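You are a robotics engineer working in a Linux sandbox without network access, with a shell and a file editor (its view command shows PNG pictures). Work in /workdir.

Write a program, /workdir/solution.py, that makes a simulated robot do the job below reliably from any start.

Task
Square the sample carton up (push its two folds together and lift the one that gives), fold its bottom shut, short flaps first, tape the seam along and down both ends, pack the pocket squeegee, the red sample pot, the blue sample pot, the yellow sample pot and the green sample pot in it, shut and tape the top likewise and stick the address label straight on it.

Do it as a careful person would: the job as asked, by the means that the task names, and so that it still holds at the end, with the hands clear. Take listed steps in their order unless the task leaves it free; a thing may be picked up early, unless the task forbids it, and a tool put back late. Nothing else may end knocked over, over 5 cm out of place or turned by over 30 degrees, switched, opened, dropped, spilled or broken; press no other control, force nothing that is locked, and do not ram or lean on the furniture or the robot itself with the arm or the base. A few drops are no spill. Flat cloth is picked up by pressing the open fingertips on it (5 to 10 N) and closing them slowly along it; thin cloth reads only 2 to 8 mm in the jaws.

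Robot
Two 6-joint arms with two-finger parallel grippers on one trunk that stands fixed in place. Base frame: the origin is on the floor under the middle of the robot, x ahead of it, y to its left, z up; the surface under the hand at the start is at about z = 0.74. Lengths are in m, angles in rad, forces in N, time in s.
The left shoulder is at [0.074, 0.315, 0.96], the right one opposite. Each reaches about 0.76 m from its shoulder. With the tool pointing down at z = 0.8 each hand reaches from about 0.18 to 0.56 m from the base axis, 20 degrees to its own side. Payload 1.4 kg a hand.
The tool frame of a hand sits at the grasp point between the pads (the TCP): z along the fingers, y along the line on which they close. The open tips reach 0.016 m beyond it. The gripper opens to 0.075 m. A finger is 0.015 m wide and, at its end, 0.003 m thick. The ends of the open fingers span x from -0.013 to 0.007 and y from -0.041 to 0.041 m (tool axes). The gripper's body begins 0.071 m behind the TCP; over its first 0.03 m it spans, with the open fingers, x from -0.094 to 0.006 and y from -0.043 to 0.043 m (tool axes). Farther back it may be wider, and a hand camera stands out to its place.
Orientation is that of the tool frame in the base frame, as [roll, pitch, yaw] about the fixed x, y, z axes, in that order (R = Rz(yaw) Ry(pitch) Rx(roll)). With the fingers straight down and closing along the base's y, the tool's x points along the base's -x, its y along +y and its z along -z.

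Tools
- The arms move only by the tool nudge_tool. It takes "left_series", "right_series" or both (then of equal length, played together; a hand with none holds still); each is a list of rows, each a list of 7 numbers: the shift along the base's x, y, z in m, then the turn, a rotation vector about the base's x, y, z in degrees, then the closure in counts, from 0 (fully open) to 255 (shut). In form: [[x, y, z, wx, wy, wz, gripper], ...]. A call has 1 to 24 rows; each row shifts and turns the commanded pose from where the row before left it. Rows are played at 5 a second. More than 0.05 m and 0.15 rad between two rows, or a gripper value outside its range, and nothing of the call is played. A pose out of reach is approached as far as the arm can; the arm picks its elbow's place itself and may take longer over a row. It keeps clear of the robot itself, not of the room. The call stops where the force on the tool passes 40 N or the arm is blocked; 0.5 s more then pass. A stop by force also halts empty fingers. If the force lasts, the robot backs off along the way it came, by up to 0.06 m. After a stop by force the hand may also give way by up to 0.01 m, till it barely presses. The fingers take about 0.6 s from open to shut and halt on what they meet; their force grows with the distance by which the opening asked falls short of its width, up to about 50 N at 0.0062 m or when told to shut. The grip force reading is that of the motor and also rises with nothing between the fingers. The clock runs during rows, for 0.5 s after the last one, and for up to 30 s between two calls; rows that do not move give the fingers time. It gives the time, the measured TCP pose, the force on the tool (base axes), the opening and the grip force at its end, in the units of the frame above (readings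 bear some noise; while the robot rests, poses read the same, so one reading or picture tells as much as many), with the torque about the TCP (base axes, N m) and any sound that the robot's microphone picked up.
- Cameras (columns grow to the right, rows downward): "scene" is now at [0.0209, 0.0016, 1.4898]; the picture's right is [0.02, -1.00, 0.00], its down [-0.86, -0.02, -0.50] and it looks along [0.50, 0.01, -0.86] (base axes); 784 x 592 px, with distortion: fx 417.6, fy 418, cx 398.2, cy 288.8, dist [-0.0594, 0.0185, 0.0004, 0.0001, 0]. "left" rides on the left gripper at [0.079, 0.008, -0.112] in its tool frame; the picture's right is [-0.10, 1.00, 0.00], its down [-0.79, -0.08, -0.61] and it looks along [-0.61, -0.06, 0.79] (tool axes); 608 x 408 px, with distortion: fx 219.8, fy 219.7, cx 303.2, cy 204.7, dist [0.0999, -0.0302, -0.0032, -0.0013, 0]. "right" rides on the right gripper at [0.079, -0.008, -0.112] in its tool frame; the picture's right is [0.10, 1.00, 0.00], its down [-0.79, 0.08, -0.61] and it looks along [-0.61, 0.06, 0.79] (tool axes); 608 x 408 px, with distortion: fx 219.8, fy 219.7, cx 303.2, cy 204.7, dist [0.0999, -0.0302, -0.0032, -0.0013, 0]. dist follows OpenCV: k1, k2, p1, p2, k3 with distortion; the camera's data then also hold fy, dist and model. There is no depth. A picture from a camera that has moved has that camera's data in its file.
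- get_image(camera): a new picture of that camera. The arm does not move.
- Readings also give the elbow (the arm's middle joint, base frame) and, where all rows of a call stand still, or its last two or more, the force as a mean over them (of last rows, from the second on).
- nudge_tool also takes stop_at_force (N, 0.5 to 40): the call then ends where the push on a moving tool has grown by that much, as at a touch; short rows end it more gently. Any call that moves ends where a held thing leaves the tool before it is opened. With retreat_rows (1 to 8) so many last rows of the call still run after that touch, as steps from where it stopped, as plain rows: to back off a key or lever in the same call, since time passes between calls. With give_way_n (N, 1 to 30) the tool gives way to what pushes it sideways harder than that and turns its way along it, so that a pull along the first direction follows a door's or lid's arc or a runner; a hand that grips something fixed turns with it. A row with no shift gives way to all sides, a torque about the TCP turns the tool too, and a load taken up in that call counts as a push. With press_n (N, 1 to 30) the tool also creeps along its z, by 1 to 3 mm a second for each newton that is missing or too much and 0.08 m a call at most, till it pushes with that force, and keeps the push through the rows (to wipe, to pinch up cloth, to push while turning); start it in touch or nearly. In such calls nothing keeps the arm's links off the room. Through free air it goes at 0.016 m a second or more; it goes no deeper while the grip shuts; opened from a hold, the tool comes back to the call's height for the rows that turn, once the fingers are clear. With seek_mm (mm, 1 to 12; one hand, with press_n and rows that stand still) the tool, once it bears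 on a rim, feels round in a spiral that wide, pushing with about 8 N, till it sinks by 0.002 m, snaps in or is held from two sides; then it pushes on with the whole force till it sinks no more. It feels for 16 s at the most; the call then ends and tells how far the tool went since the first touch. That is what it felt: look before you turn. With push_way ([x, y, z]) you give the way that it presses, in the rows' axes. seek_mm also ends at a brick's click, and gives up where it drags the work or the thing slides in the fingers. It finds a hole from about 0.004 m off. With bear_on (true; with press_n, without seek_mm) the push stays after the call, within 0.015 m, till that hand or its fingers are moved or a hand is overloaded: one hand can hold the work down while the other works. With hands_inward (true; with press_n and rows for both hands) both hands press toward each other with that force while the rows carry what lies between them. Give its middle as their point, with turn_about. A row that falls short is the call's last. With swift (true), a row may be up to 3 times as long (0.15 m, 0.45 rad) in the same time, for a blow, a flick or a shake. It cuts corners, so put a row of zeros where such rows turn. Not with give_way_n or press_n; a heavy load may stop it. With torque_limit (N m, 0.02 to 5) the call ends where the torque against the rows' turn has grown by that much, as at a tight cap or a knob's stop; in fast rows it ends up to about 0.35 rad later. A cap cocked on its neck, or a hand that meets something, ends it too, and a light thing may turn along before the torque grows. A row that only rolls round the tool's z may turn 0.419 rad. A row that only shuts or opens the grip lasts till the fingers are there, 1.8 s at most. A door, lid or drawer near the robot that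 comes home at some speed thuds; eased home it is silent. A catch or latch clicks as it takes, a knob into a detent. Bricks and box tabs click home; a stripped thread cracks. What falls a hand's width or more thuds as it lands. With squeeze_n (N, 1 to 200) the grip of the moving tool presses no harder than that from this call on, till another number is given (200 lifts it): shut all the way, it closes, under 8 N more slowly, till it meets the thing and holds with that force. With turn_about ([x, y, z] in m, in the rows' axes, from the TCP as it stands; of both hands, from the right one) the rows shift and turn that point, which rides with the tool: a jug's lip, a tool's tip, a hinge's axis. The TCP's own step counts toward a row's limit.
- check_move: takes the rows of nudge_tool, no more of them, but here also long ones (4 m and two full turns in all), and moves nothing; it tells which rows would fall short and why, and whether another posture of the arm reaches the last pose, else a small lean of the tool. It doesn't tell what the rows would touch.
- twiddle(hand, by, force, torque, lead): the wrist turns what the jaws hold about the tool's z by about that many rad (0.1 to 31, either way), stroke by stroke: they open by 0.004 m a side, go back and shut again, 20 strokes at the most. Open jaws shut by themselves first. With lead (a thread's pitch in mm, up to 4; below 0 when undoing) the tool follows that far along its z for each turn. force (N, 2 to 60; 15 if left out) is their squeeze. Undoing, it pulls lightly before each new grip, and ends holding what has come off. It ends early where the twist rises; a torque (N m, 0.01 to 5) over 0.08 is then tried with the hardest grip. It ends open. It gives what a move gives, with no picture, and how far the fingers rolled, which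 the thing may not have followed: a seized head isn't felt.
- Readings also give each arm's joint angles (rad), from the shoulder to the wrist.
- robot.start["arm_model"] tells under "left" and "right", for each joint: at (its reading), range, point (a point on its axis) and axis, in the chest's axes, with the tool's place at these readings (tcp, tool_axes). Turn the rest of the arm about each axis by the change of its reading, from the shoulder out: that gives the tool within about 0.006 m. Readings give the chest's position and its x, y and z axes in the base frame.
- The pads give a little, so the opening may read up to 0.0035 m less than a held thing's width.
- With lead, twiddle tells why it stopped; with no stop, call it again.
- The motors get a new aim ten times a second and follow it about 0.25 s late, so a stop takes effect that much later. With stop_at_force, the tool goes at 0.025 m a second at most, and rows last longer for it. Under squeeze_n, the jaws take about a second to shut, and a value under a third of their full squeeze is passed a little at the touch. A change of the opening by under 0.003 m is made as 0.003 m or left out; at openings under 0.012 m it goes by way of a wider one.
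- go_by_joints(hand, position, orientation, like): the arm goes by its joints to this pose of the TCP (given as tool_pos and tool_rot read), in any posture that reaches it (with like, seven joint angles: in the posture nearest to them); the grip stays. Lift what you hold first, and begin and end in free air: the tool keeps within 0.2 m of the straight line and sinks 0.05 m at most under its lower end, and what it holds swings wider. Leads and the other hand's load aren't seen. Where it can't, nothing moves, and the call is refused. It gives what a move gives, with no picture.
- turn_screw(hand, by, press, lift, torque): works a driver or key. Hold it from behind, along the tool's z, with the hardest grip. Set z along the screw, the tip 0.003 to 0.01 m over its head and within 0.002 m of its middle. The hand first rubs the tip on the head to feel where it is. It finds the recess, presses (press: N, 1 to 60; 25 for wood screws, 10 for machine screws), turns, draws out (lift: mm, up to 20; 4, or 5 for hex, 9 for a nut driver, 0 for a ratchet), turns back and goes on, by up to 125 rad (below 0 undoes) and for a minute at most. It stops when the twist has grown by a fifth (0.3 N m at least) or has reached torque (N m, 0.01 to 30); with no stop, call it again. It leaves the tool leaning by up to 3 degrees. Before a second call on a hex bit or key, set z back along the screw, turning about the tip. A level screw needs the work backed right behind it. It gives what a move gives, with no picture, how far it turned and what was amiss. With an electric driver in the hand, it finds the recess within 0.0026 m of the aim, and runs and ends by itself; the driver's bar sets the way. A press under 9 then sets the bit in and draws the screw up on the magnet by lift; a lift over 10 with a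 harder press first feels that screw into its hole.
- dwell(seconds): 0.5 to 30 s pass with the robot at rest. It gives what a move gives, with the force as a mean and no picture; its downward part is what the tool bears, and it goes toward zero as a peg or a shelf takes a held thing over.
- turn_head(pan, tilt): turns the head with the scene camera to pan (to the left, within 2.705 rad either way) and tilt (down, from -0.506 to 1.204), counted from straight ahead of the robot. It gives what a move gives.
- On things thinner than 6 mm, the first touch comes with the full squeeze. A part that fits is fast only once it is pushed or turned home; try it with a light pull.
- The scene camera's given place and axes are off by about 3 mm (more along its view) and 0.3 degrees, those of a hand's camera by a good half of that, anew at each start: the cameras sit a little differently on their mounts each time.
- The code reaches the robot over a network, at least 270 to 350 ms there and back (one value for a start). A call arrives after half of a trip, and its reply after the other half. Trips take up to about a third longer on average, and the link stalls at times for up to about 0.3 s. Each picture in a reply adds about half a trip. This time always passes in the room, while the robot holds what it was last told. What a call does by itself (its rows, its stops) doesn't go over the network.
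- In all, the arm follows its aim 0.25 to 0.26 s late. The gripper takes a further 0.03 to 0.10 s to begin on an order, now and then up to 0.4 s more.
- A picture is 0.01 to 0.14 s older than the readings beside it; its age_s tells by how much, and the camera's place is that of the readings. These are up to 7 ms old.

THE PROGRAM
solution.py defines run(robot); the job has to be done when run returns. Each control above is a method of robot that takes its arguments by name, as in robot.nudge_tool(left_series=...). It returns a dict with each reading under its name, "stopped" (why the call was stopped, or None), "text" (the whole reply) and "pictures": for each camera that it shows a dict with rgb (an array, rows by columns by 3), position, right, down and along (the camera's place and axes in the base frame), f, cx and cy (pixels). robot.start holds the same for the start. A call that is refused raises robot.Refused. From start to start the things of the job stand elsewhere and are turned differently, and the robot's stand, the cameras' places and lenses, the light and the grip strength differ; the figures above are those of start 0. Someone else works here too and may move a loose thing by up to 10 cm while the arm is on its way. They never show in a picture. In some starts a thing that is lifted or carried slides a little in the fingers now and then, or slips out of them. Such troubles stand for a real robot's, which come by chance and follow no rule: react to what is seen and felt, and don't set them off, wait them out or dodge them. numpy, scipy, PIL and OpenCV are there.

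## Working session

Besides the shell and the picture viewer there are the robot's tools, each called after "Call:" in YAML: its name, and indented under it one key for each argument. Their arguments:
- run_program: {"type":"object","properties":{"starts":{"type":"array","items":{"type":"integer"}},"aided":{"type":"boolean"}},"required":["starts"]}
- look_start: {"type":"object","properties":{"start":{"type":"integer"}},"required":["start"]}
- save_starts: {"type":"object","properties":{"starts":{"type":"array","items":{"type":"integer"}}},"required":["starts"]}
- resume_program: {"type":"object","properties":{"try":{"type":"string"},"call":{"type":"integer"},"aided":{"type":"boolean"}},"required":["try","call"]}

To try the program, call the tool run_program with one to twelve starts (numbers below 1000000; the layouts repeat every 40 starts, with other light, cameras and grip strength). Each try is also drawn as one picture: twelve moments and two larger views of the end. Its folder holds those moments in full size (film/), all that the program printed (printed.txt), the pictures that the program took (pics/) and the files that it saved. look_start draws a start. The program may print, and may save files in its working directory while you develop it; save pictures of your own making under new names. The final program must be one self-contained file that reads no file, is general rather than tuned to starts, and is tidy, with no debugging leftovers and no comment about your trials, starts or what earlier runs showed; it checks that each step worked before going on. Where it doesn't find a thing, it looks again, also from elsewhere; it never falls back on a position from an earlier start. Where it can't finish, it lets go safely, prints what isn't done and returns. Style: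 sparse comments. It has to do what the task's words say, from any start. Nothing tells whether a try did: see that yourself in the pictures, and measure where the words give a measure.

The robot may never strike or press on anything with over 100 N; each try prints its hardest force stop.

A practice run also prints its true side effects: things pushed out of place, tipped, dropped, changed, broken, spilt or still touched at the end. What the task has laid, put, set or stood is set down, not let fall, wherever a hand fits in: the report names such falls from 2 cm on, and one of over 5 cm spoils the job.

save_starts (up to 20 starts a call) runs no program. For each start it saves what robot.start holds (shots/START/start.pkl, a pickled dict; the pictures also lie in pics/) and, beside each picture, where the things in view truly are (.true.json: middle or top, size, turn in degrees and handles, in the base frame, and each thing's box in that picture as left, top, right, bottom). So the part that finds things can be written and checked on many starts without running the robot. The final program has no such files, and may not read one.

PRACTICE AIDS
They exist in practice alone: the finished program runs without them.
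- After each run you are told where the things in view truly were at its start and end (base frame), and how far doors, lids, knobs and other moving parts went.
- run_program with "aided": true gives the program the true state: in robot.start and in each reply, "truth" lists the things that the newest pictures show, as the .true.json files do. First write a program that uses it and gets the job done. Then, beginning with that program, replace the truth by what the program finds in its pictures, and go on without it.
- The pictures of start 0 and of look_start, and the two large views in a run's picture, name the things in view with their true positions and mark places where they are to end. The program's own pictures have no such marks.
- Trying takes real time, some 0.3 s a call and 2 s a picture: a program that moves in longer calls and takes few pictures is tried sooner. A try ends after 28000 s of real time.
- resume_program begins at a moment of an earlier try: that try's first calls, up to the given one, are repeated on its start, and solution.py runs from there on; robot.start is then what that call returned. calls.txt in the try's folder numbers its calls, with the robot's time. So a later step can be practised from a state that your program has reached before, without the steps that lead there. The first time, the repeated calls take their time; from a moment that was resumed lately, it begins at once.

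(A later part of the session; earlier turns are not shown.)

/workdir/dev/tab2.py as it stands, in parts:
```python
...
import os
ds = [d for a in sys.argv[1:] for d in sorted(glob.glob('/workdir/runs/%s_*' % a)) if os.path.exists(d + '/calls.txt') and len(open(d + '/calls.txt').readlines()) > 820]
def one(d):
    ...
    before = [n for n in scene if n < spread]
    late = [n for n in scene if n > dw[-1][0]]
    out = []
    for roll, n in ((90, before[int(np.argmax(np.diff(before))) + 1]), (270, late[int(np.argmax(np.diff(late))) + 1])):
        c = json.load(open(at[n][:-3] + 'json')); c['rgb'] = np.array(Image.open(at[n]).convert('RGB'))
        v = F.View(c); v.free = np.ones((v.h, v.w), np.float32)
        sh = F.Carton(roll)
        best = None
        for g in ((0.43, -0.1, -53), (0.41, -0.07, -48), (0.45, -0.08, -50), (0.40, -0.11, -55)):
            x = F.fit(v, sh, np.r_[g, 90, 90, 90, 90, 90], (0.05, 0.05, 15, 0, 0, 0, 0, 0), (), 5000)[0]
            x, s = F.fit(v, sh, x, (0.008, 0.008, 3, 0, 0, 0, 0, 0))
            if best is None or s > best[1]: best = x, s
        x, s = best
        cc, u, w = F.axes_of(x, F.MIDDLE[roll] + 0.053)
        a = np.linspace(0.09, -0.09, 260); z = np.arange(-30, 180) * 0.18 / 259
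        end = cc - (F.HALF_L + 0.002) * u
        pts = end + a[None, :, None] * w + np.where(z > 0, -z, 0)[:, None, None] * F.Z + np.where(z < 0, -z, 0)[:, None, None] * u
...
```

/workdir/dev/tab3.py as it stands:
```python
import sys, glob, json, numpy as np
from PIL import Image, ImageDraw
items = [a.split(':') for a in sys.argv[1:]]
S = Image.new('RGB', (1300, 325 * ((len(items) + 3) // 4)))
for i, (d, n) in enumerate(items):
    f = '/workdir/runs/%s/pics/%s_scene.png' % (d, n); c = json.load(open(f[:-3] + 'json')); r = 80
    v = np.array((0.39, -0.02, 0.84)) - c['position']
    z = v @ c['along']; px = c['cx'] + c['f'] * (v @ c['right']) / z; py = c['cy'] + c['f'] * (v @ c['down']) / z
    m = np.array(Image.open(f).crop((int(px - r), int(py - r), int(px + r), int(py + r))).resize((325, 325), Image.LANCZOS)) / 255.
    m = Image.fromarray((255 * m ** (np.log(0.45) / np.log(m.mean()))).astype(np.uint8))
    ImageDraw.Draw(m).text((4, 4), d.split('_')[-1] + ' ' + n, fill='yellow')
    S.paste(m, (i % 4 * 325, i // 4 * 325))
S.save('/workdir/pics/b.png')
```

View /workdir/pics/b.png

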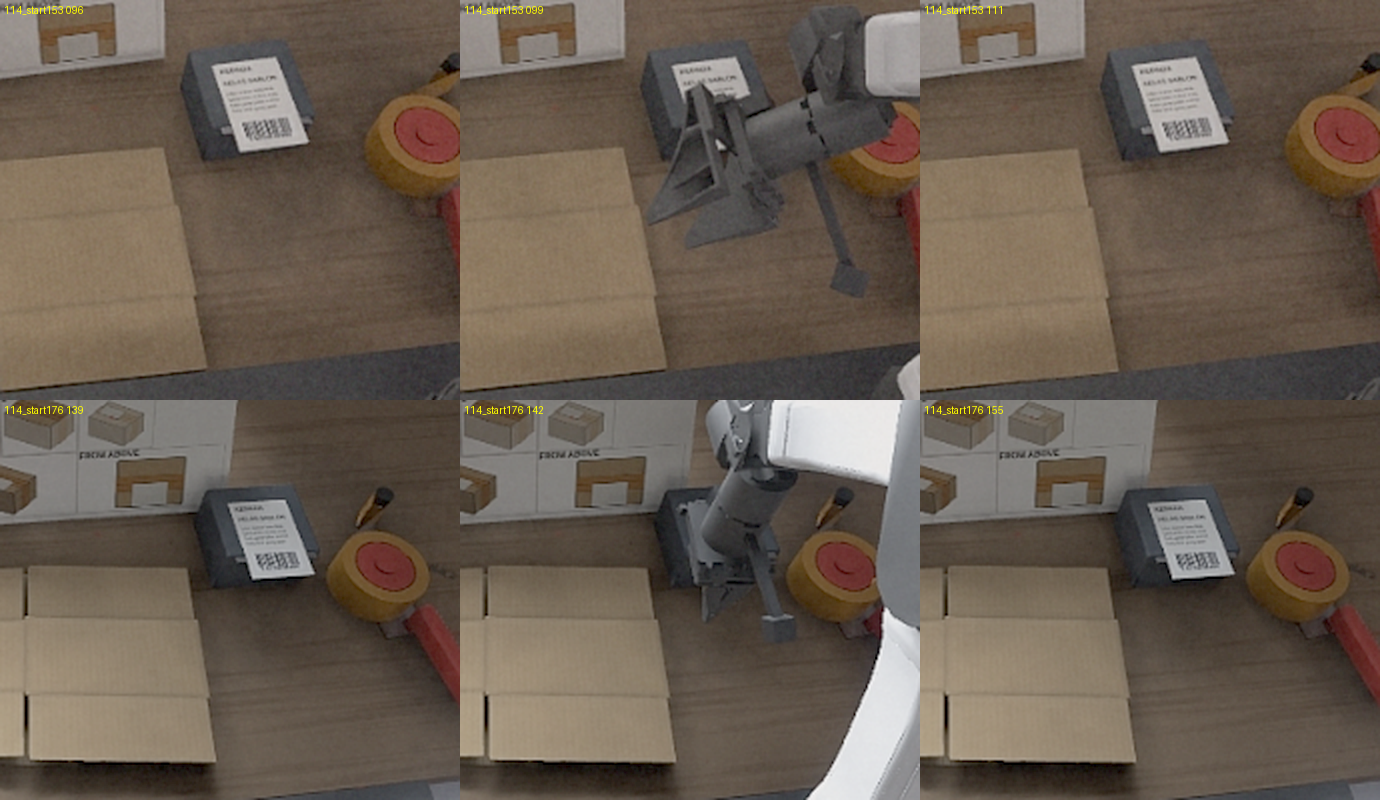

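```bash
cd /workdir/runs; grep -i "stopp\|force" 1[01][0-9]_*/log.txt 09[0-9]_*/log.txt 2>/dev/null | cut -c1-260 | head -20; echo; for d in 113_start147 113_start152; do grep "open_tube\|raise_walls" $d/trace.txt | head -42 | cut -c1-210; echo; done; awk '$1>=100 && $1<=135 {printf "%s %s %s | ", $1,$2,$4}' 114_start153/calls.txt; echo; awk '$1>=131 && $1<=165 {printf "%s %s %s | ", $1,$2,$4}' 114_start176/calls.txt
```

```text
110_start100/log.txt:  #520 nudge_tool ['stopped in row 4 (left hand): the held thing left the tool; the commanded pose is now the measured one']
110_start100/log.txt:  ** #520 TROUBLE an arm was stopped play<move<rise<pick<pack<attempt
110_start119/log.txt:  #460 nudge_tool ['stopped in row 4 (left hand): the arm was blocked (hand on something outside); the commanded pose is now the measured one']
110_start119/log.txt:  ** #460 TROUBLE an arm was stopped play<move<start_tape<tape<attempt
110_start119/log.txt:  #528 nudge_tool ['stopped in row 13 (right hand): the arm was blocked; the commanded pose is now the measured one']
110_start142/log.txt:  #472 nudge_tool ['stopped in row 1 (left hand): the held thing left the tool; the commanded pose is now the measured one']
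110_start142/log.txt:  ** #472 TROUBLE an arm was stopped play<move<travel<carry_over<lower_in<put_in<pack<attempt
113_start152/log.txt:    raise Halted('an arm was stopped' if reply['stopped'] else 'a pose is out of reach')
092_start97/log.txt:  #702 nudge_tool ['stopped in row 3 (left hand): the held thing left the tool; the commanded pose is now the measured one']
092_start97/log.txt:  ** #702 TROUBLE an arm was stopped play<move<rise<pick<pack<attempt
094_start89/log.txt:  #806 nudge_tool ['stopped in row 6 (right hand): the held thing left the tool; the commanded pose is now the measured one']
094_start89/log.txt:  ** #806 TROUBLE an arm was stopped play<move<rise<take_gun<tape<attempt
095_start100/log.txt:  #529 nudge_tool ['stopped in row 5 (left hand): the held thing left the tool; the commanded pose is now the measured one']
095_start100/log.txt:  ** #529 TROUBLE an arm was stopped play<move<rise<pick<pack<attempt
095_start104/log.txt:  #79 nudge_tool ['stopped in row 2 (right hand): the force on the tool passed its limit at 40 N (the readings are from after the stop); the commanded pose is now the me']
095_start104/log.txt:  ** #79 TROUBLE an arm was stopped play<move<follow<raise_walls<square_up<attempt
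095_start105/log.txt:  #580 nudge_tool ['stopped in row 3 (left hand): the held thing left the tool; the commanded pose is now the measured one']
095_start105/log.txt:  ** #580 TROUBLE an arm was stopped play<move<rise<pick<pack<attempt
095_start106/log.txt:  #122 nudge_tool ['stopped in row 3 (right hand): the force on the tool passed its limit at 40 N (the readings are from after the stop); the commanded pose is now the me']
095_start106/log.txt:  ** #122 TROUBLE an arm was stopped play<move<follow<raise_walls<square_up<attempt

#69 nudge_tool play begin<open_tube<square_up t=146 
#70 nudge_tool play begin<open_tube<square_up t=150 | l [307 111 852] lag [0 3 0] 0d F [2 1 0] w0 | r [ 300 -278  882] lag [ 2 -3  2] 1d F [0 0 0] w74 
#72 nudge_tool play descend<begin<open_tube t=153 | l [308 110 773] lag [1 3 1] 0d F [1 1 1] w0 | r [ 298 -276  800] lag [-1 -2  0] 0d F [-1  0  1] w74 
#73 nudge_tool play descend<begin<open_tube t=154 | l [306 109 771] lag [-1  1 -1] 0d F [-4  0  2] w0 | r [ 298 -275  800] lag [0 0 0] 0d F [ 0 -1  1] w74 
#74 nudge_tool play descend<begin<open_tube t=156 | l [307 107 772] lag [ 0 -1  0] 0d F [-2  2  0] w0 | r [ 298 -275  800] lag [0 0 0] 0d F [0 0 1] w74 
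#75 nudge_tool play open_tube<square_up<attempt t=160 | l [308  99 754] lag [ 1 -1  4] 0d F [-2  2  4] w0 | r [ 298 -233  806] lag [ 1 -3 -6] 1d F [ 1 -1 -1] w74 
#76 nudge_tool play open_tube<square_up<attempt t=163 | l [308  99 754] lag [ 1 -1  4] 0d F [-2  2  3] w0 | r [ 297 -179  856] lag [ 1 -2 -3] 1d F [ 2 -2 -1] w74 
#77 nudge_tool play open_tube<square_up<attempt t=165 | l [308  99 754] lag [ 1 -1  3] 0d F [-3  3  8] w0 | r [ 296 -178  854] lag [ 0 -9 -2] 2d F [  1 -13   2] w75 
#78 nudge_tool play open_tube<square_up<attempt t=167 | l [308  99 754] lag [ 1 -1  3] 0d F [-2  7  9] w0 | r [ 291 -176  851] lag [-5 -9 -4] 2d F [ -1 -15   4] w75 
#79 nudge_tool play open_tube<square_up<attempt t=168 | l [308  99 754] lag [ 1 -1  3] 0d F [-2  7 10] w0 | r [ 291 -169  851] lag [-4 -3 -4] 2d F [  1 -14   4] w75 
#80 dwell wait open_tube<square_up<attempt t=172 | l [308  99 754] lag [ 1 -1  3] 0d F [-2  7 11] w0 | r [ 291 -169  851] lag [-5 -3 -4] 2d F [  1 -12   4] w75 
#81 nudge_tool play open_tube<square_up<attempt t=176 | l [308  99 754] lag [ 1 -1  3] 0d F [-2  6 10] w0 | r [ 295 -266  849] lag [ 1  2 -2] 0d F [-2  2 -1] w74 
#82 nudge_tool play open_tube<square_up<attempt t=177 | l [309  99 755] lag [1 0 0] 0d F [ 1  0 -1] w0 | r [ 295 -266  850] lag [ 1  2 -1] 0d F [ 2  0 -2] w74 
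#83 nudge_tool play open_tube<square_up<attempt t=178 | l [309 105 761] lag [ 1 -2 -2] 0d F [ 1 -1 -2] w0 | r [ 295 -266  850] lag [ 2  2 -1] 0d F [ 0  0 -1] w74 
#84 nudge_tool play rise<finish<open_tube t=180 | l [306 107 840] lag [-2  1 -2] 0d F [ 0  1 -2] w0 | r [ 290 -268  930] lag [-3  0 -1] 0d F [ 0  2 -1] w74 
#85 nudge_tool play park<finish<open_tube t=185 
#87 nudge_tool play begin<raise_walls<square_up t=190 
#88 nudge_tool play begin<raise_walls<square_up t=194 | l [305 105 851] lag [0 2 3] 1d F [-4  1  2] w0 | r [ 305 -312  842] lag [ 1 -2  1] 0d F [0 1 1] w0 
#90 nudge_tool play descend<begin<raise_walls t=197 | l [306 104 770] lag [1 2 2] 1d F [0 1 2] w0 | r [ 305 -310  764] lag [1 0 3] 0d F [0 0 1] w0 
#91 nudge_tool play descend<begin<raise_walls t=198 | l [303 103 768] lag [-2  1 -1] 0d F [-3  2  2] w0 | r [ 304 -310  760] lag [-1  0 -1] 0d F [-5 -1  2] w0 
#92 nudge_tool play descend<begin<raise_walls t=199 | l [305 103 768] lag [0 1 0] 0d F [-1  0  1] w0 | r [ 304 -310  760] lag [-1  0 -1] 0d F [-1 -1  0] w0 
#93 nudge_tool play raise_walls<square_up<attempt t=201 | l [305  89 756] lag [ 1 -3  8] 2d F [-3  3  6] w0 | r [ 304 -290  759] lag [-1 -1 -1] 0d F [0 0 0] w0 
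#94 nudge_tool play raise_walls<square_up<attempt t=205 | l [306  90 756] lag [ 1 -2  8] 2d F [-1  5  6] w0 | r [ 302 -273  809] lag [ -2 -10  -5] 3d F [ 0 -8 -1] w0 
#95 nudge_tool play raise_walls<square_up<attempt t=206 | l [305  91 756] lag [ 1 -2  8] 2d F [-1  4  5] w0 | r [ 302 -262  828] lag [ -1 -12  -5] 3d F [ 0 -7  1] w0 
#96 nudge_tool play raise_walls<square_up<attempt t=208 | l [306  93 752] lag [1 1 4] 1d F [0 5 6] w0 | r [ 302 -238  852] lag [-1 -5  1] 2d F [ 0 -6  2] w0 
#97 nudge_tool play raise_walls<square_up<attempt t=210 | l [306  93 752] lag [2 1 4] 1d F [-1  4  4] w0 | r [ 302 -215  870] lag [-2 -3  4] 1d F [ 0 -8  7] w0 
#98 nudge_tool play raise_walls<square_up<attempt t=211 | l [306  93 752] lag [1 1 4] 1d F [0 3 4] w0 | r [ 298 -176  879] lag [-4 14  0] 3d F [-3 -2  0] w0 
#99 nudge_tool play raise_walls<square_up<attempt t=212 | l [306  93 752] lag [1 1 4] 1d F [0 2 2] w0 | r [ 304 -159  883] lag [ 2  9 -2] 3d F [-3 -3  0] w0 
#100 nudge_tool play raise_walls<square_up<attempt t=214 | l [306  93 752] lag [1 1 4] 1d F [-2  3  3] w0 | r [ 304 -141  886] lag [ 2  3 -2] 1d F [ 0 -3 -1] w0 
#101 nudge_tool play raise_walls<square_up<attempt t=215 | l [306  93 752] lag [1 1 4] 1d F [-2  3  2] w0 | r [ 304 -120  887] lag [3 0 0] 0d F [-1 -3  0] w0 
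#102 nudge_tool play raise_walls<square_up<attempt t=216 | l [306  93 752] lag [1 1 4] 1d F [-1  3  4] w0 | r [301 -98 882] lag [ 0 -1 -1] 0d F [-1 -3  1] w0 
#103 nudge_tool play raise_walls<square_up<attempt t=218 | l [306  94 751] lag [2 1 4] 1d F [-1  2  4] w0 | r [301 -98 882] lag [ 0 -1  0] 0d F [-2 -2  1] w0 
#104 nudge_tool play raise_walls<square_up<attempt t=219 | l [306  94 751] lag [2 1 4] 1d F [0 2 3] w0 | r [298 -76 872] lag [-2 -2 -2] 0d F [-1 -3  1] w0 
#105 nudge_tool play raise_walls<square_up<attempt t=221 | l [307  94 751] lag [2 1 4] 1d F [0 3 2] w0 | r [297 -68 865] lag [ -4 -12   1] 3d F [-3 -4  4] w0 
#106 nudge_tool play raise_walls<square_up<attempt t=222 | l [307  94 751] lag [2 1 4] 1d F [0 3 2] w0 | r [296 -65 863] lag [-4 -9 -1] 2d F [ 0 -4  3] w0 
#107 dwell wait raise_walls<square_up<attempt t=253 | l [307  94 751] lag [2 1 4] 1d F [0 4 3] w0 | r [297 -64 863] lag [-3 -8 -1] 2d F [ 0 -4  2] w0 
#108 nudge_tool play raise_walls<square_up<attempt t=258 | l [307  94 751] lag [2 1 4] 1d F [-1  1  3] w0 | r [ 304 -225  878] lag [1 1 0] 0d F [4 2 0] w0 
#109 nudge_tool play raise_walls<square_up<attempt t=259 | l [304 105 754] lag [-1 -1 -2] 1d F [-1  0 -2] w0 | r [ 304 -225  878] lag [1 1 0] 0d F [1 0 0] w0 
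#110 nudge_tool play rise<finish<raise_walls t=261 | l [303 108 834] lag [-2  1 -2] 1d F [ 0  0 -2] w0 | r [ 302 -227  957] lag [-1 -1 -2] 0d F [-1  0 -2] w0 
#111 nudge_tool play park<finish<raise_walls t=264 

#65 nudge_tool play begin<open_tube<square_up t=134 
#66 nudge_tool play begin<open_tube<square_up t=138 | l [345 141 852] lag [3 0 0] 1d F [-2  0  1] w0 | r [ 297 -233  880] lag [1 0 2] 0d F [0 0 1] w75 
#68 nudge_tool play descend<begin<open_tube t=140 | l [345 140 774] lag [ 3 -1  2] 1d F [0 0 2] w0 | r [ 297 -233  798] lag [ 1 -1  1] 0d F [0 0 2] w75 
#69 nudge_tool play descend<begin<open_tube t=142 | l [341 141 772] lag [0 0 0] 0d F [1 0 0] w0 | r [ 296 -233  799] lag [ 1 -1  1] 0d F [0 1 1] w75 
#70 nudge_tool play open_tube<square_up<attempt t=146 | l [341 138 755] lag [0 5 5] 1d F [0 4 6] w0 | r [ 301 -197  803] lag [  1 -10  -7] 3d F [ 1 -4 -2] w75 
#71 nudge_tool play open_tube<square_up<attempt t=149 | l [341 138 755] lag [0 5 5] 1d F [-2  2  4] w0 | r [ 302 -144  855] lag [-1 -3 -4] 1d F [ 4 -2 -2] w75 
#72 nudge_tool play open_tube<square_up<attempt t=151 | l [341 138 755] lag [0 5 4] 1d F [0 5 7] w0 | r [ 299 -133  856] lag [-5  0  0] 1d F [-1 -7  2] w75 
#73 nudge_tool play open_tube<square_up<attempt t=152 | l [341 138 755] lag [0 5 4] 1d F [-1  5  9] w0 | r [ 298 -132  856] lag [-5 -1  0] 1d F [ -1 -10   4] w75 
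#74 nudge_tool play open_tube<square_up<attempt t=154 | l [341 138 754] lag [0 4 4] 1d F [ 1  7 13] w0 | r [ 298 -132  855] lag [-6 -2  1] 1d F [ -2 -16   6] w75 
#75 nudge_tool play open_tube<square_up<attempt t=156 | l [341 137 754] lag [0 4 3] 1d F [ 0  8 13] w0 | r [ 296 -127  854] lag [-8  2 -1] 2d F [ -2 -13   4] w75 
#76 nudge_tool play open_tube<square_up<attempt t=157 | l [340 137 754] lag [0 4 3] 0d F [ 1  8 13] w0 | r [ 296 -126  849] lag [-8  2 -5] 2d F [ -4 -12   4] w75 
#77 dwell wait open_tube<square_up<attempt t=161 | l [340 137 754] lag [0 4 3] 0d F [ 2  8 14] w0 | r [ 296 -126  849] lag [-8  2 -5] 2d F [ -2 -14   4] w75 
#78 nudge_tool play open_tube<square_up<attempt t=164 | l [340 137 754] lag [0 4 3] 0d F [ 2  9 14] w0 | r [ 287 -224  848] lag [-1  1 -1] 0d F [-2  2 -1] w75 
#79 nudge_tool play open_tube<square_up<attempt t=166 | l [342 139 756] lag [1 2 2] 0d F [1 0 0] w0 | r [ 287 -224  848] lag [-1  1 -1] 0d F [-1  0 -1] w75 
#80 nudge_tool play open_tube<square_up<attempt t=167 | l [341 144 761] lag [ 0 -1 -1] 0d F [ 1 -1 -1] w0 | r [ 287 -224  848] lag [-1  1 -1] 0d F [0 0 0] w75 
#81 nudge_tool play rise<finish<open_tube t=169 | l [340 146 840] lag [-1  1 -2] 1d F [-1  0 -2] w0 | r [ 287 -225  927] lag [-1  0 -2] 0d F [ 0  0 -2] w75 
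#82 nudge_tool play park<finish<open_tube t=172 
#84 nudge_tool play begin<open_tube<square_up t=178 
#85 nudge_tool play begin<open_tube<square_up t=182 | l [344 140 853] lag [2 2 1] 0d F [-4  2  1] w0 | r [ 293 -237  878] lag [ 0 -1  0] 1d F [1 0 1] w75 
#87 nudge_tool play descend<begin<open_tube t=185 | l [345 138 775] lag [3 0 3] 0d F [-1  1  1] w0 | r [ 293 -237  798] lag [ 0 -1  0] 0d F [0 0 1] w75 
#88 nudge_tool play descend<begin<open_tube t=186 | l [342 138 772] lag [0 1 0] 0d F [0 0 1] w0 | r [ 293 -237  798] lag [ 0 -1  0] 0d F [ 1 -1  1] w75 
#89 nudge_tool play open_tube<square_up<attempt t=190 | l [341 134 756] lag [0 4 5] 1d F [1 3 4] w0 | r [ 298 -196  804] lag [ 1 -6 -6] 1d F [ 1 -1 -3] w75 
#90 nudge_tool play open_tube<square_up<attempt t=193 | l [341 134 756] lag [0 4 5] 1d F [0 3 4] w0 | r [ 302 -148  855] lag [ 1 -3 -4] 1d F [ 0 -1  2] w75 
#91 nudge_tool play open_tube<square_up<attempt t=195 | l [341 134 755] lag [0 4 4] 1d F [-1  6  8] w0 | r [ 300 -134  857] lag [-2  2  1] 1d F [ 0 -3  2] w75 
#92 nudge_tool play open_tube<square_up<attempt t=196 | l [341 133 755] lag [0 4 4] 1d F [1 5 8] w0 | r [ 299 -132  857] lag [-3  3  1] 2d F [ 0 -7  1] w75 
#93 nudge_tool play open_tube<square_up<attempt t=198 | l [341 133 754] lag [0 4 3] 1d F [ 0  6 10] w0 | r [ 298 -132  855] lag [-4  2  0] 2d F [ -1 -12   3] w75 
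#94 nudge_tool play open_tube<square_up<attempt t=200 | l [341 133 754] lag [-1  4  3] 1d F [ 2  8 12] w0 | r [ 297 -130  851] lag [-5  2 -4] 1d F [ -1 -12   2] w75 
#95 nudge_tool play open_tube<square_up<attempt t=201 | l [341 133 754] lag [-1  3  3] 1d F [ 2 10 14] w0 | r [ 296 -130  849] lag [-6  1 -5] 1d F [  0 -16   3] w75 
#96 nudge_tool play open_tube<square_up<attempt t=203 | l [341 133 754] lag [-1  3  3] 1d F [ 2 10 17] w0 | r [ 296 -129  846] lag [-6  1 -7] 2d F [ -1 -17   3] w75 
#97 dwell wait open_tube<square_up<attempt t=207 | l [341 133 754] lag [-1  3  3] 1d F [ 3 11 17] w0 | r [ 296 -129  846] lag [-6  1 -7] 2d F [ -1 -18   4] w75 
#98 nudge_tool play open_tube<square_up<attempt t=210 | l [340 132 754] lag [-1  3  3] 1d F [ 2 10 16] w0 | r [ 287 -228  844] lag [-1  0 -3] 0d F [ 2 -2 -2] w75 
#99 nudge_tool play open_tube<square_up<attempt t=212 | l [343 134 757] lag [2 1 3] 0d F [ 5 -1 -2] w0 | r [ 287 -229  844] lag [-1  0 -3] 0d F [ 0  0 -1] w75 
#100 nudge_tool play open_tube<square_up<attempt t=213 | l [341 141 761] lag [ 0  1 -1] 0d F [ 0  0 -2] w0 | r [ 287 -229  844] lag [-1  0 -3] 0d F [ 1  0 -1] w75 
#101 nudge_tool play rise<finish<open_tube t=214 | l [341 141 841] lag [ 0  0 -1] 0d F [-4  0  0] w0 | r [ 288 -228  924] lag [ 0  1 -2] 0d F [ 1 -1 -2] w75 
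#102 nudge_tool play park<finish<open_tube t=218 
#104 nudge_tool play begin<raise_walls<square_up t=223 
#105 nudge_tool play begin<raise_walls<square_up t=226 | l [340 142 852] lag [1 0 3] 1d F [-2  0  1] w0 | r [ 293 -269  843] lag [ 1 -3  1] 0d F [-2  0  2] w0 
#107 nudge_tool play descend<begin<raise_walls t=229 | l [340 141 772] lag [2 0 4] 1d F [1 2 2] w0 | r [ 295 -267  762] lag [ 3 -1  0] 0d F [0 0 0] w0 
#108 nudge_tool play descend<begin<raise_walls t=230 | l [339 142 768] lag [1 0 0] 0d F [1 0 0] w0 | r [ 289 -267  761] lag [-2  0 -1] 0d F [-2 -1  0] w0 
#109 nudge_tool play descend<begin<raise_walls t=231 | l [339 142 768] lag [1 0 0] 0d F [-1  0  1] w0 | r [ 290 -267  761] lag [-2 -1 -1] 0d F [ 0 -1 -1] w0 
#110 nudge_tool play raise_walls<square_up<attempt t=233 | l [338 130 753] lag [ 1 -2  6] 1d F [-1  2  4] w0 | r [ 294 -248  761] lag [ 0 -1  1] 0d F [0 0 1] w0 
#111 nudge_tool play raise_walls<square_up<attempt t=237 | l [339 131 753] lag [ 1 -1  5] 1d F [0 2 4] w0 | r [ 296 -228  810] lag [-1 -6 -4] 1d F [ 0 -5 -1] w0 

100 204.5 nudge_tool | 101 206.6 nudge_tool | 102 207.9 nudge_tool | 103 209.1 nudge_tool | 104 210.2 nudge_tool | 105 211.2 nudge_tool | 106 213.0 nudge_tool | 107 214.5 nudge_tool | 108 219.4 nudge_tool | 109 219.7 get_image | 110 221.7 nudge_tool | 111 224.9 nudge_tool | 112 225.2 get_image | 113 227.5 nudge_tool | 114 228.5 nudge_tool | 115 229.5 nudge_tool | 116 233.6 nudge_tool | 117 236.8 nudge_tool | 118 238.7 nudge_tool | 119 240.3 nudge_tool | 120 242.0 nudge_tool | 121 243.6 nudge_tool | 122 245.3 nudge_tool | 123 249.1 dwell | 124 252.7 nudge_tool | 125 254.0 nudge_tool | 126 255.2 nudge_tool | 127 256.7 nudge_tool | 128 259.9 nudge_tool | 129 260.2 get_image | 130 265.1 nudge_tool | 131 268.8 nudge_tool | 132 269.1 get_image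 | 133 271.4 nudge_tool | 134 272.5 nudge_tool | 135 274.5 nudge_tool | 
131 280.0 get_image | 132 287.4 nudge_tool | 133 291.5 nudge_tool | 134 291.9 get_image | 135 294.1 nudge_tool | 136 295.2 nudge_tool | 137 296.2 nudge_tool | 138 300.4 nudge_tool | 139 303.6 nudge_tool | 140 305.4 nudge_tool | 141 307.1 nudge_tool | 142 308.7 nudge_tool | 143 310.4 nudge_tool | 144 312.1 nudge_tool | 145 315.9 dwell | 146 319.7 nudge_tool | 147 321.4 nudge_tool | 148 322.6 nudge_tool | 149 324.1 nudge_tool | 150 327.9 nudge_tool | 151 328.2 get_image | 152 333.1 nudge_tool | 153 336.6 nudge_tool | 154 337.0 get_image | 155 339.3 nudge_tool | 156 340.4 nudge_tool | 157 342.4 nudge_tool | 158 346.1 nudge_tool | 159 347.5 nudge_tool | 160 349.2 nudge_tool | 161 350.7 nudge_tool | 162 352.1 nudge_tool | 163 353.5 nudge_tool | 164 355.0 nudge_tool | 165 356.5 nudge_tool | 
```

```bash
cd /workdir/dev; sed -e "s/(0.40, -0.11, -55))/(0.40, -0.11, -55), (0.36, -0.12, -70), (0.35, -0.16, -65), (0.38, -0.15, -75), (0.36, -0.08, -80), (0.33,-0.12,-62))/" -e "s/'\/workdir\/runs\/%s_\*' % a/'\/workdir\/runs\/%s' % a/" tab2.py > tab3.py; OMP_NUM_THREADS=1 python3 tab3.py 114_start192 114_start191; cd ..; cmp solution.py runs/114_start192/solution.py && cmp solution.py dev/final_114.py && echo same; grep -n "open(\|pickle\|imwrite\|\.save(\|truth\|^import\|^from\|print(" solution.py
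```

```text
same
1:import re
2:from itertools import product, starmap
4:import cv2
5:import numpy as np
6:from scipy.ndimage import map_coordinates
7:from scipy.optimize import least_squares
8:from scipy.spatial.distance import cdist
9:from scipy.spatial.transform import Rotation
2816:            print(f'Stopped, as {trouble}. Not done:', '; '.join(text for text, _ in steps[i:]))
```

View /workdir/pics/b.png

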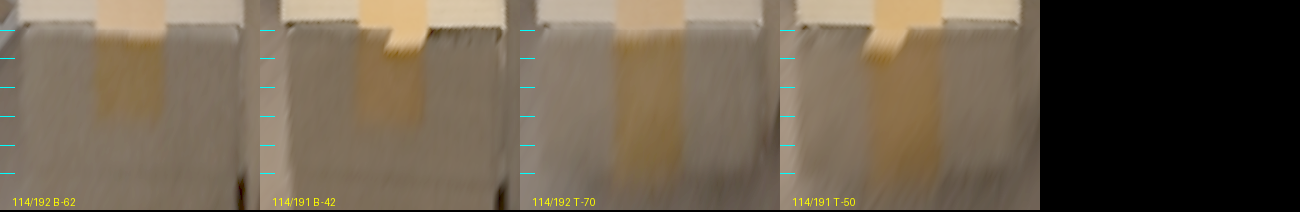

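View /workdir/runs/114_start192/film.png

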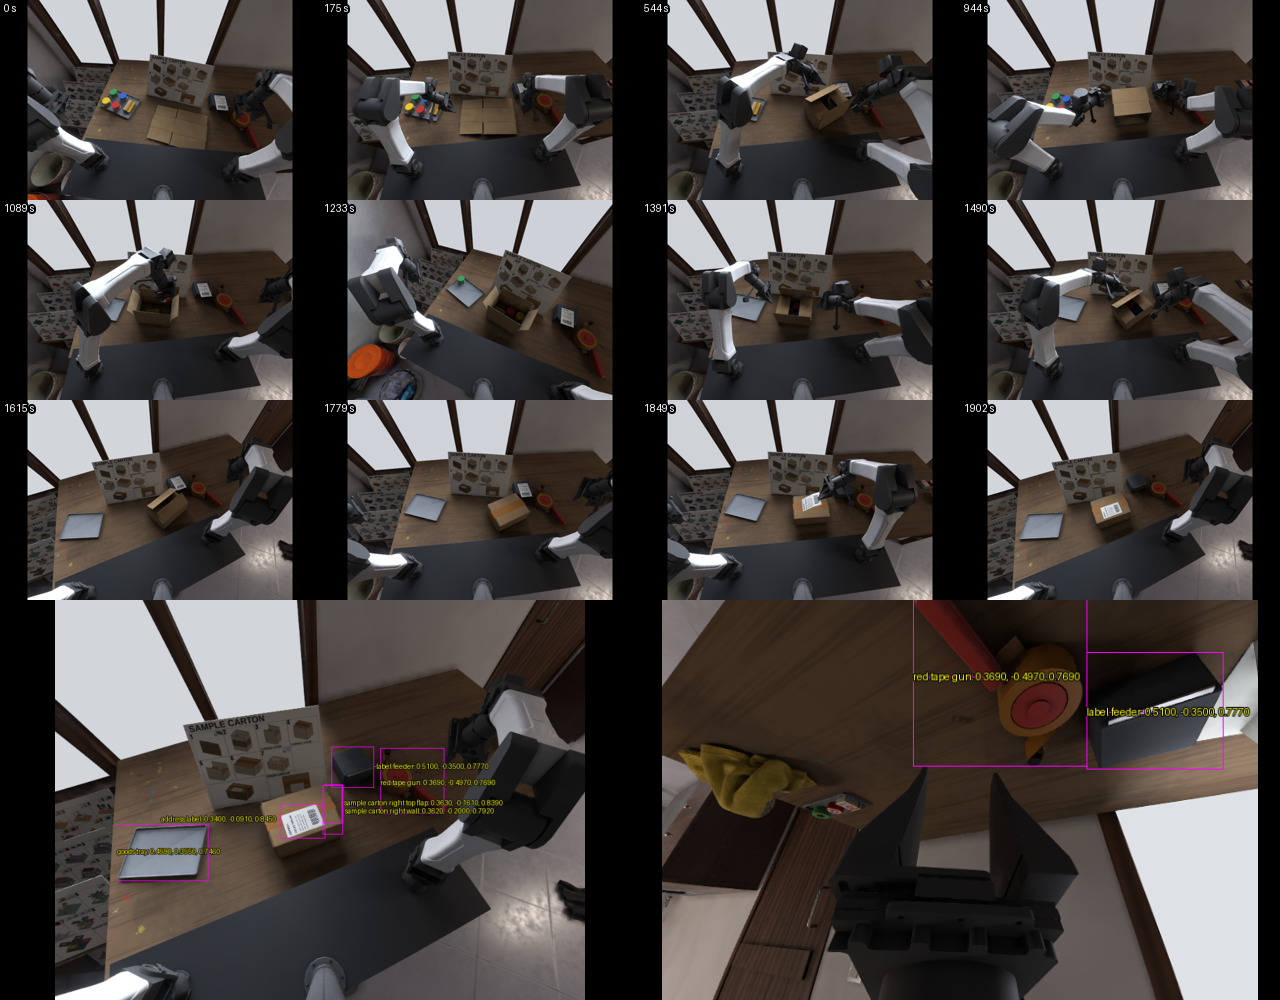

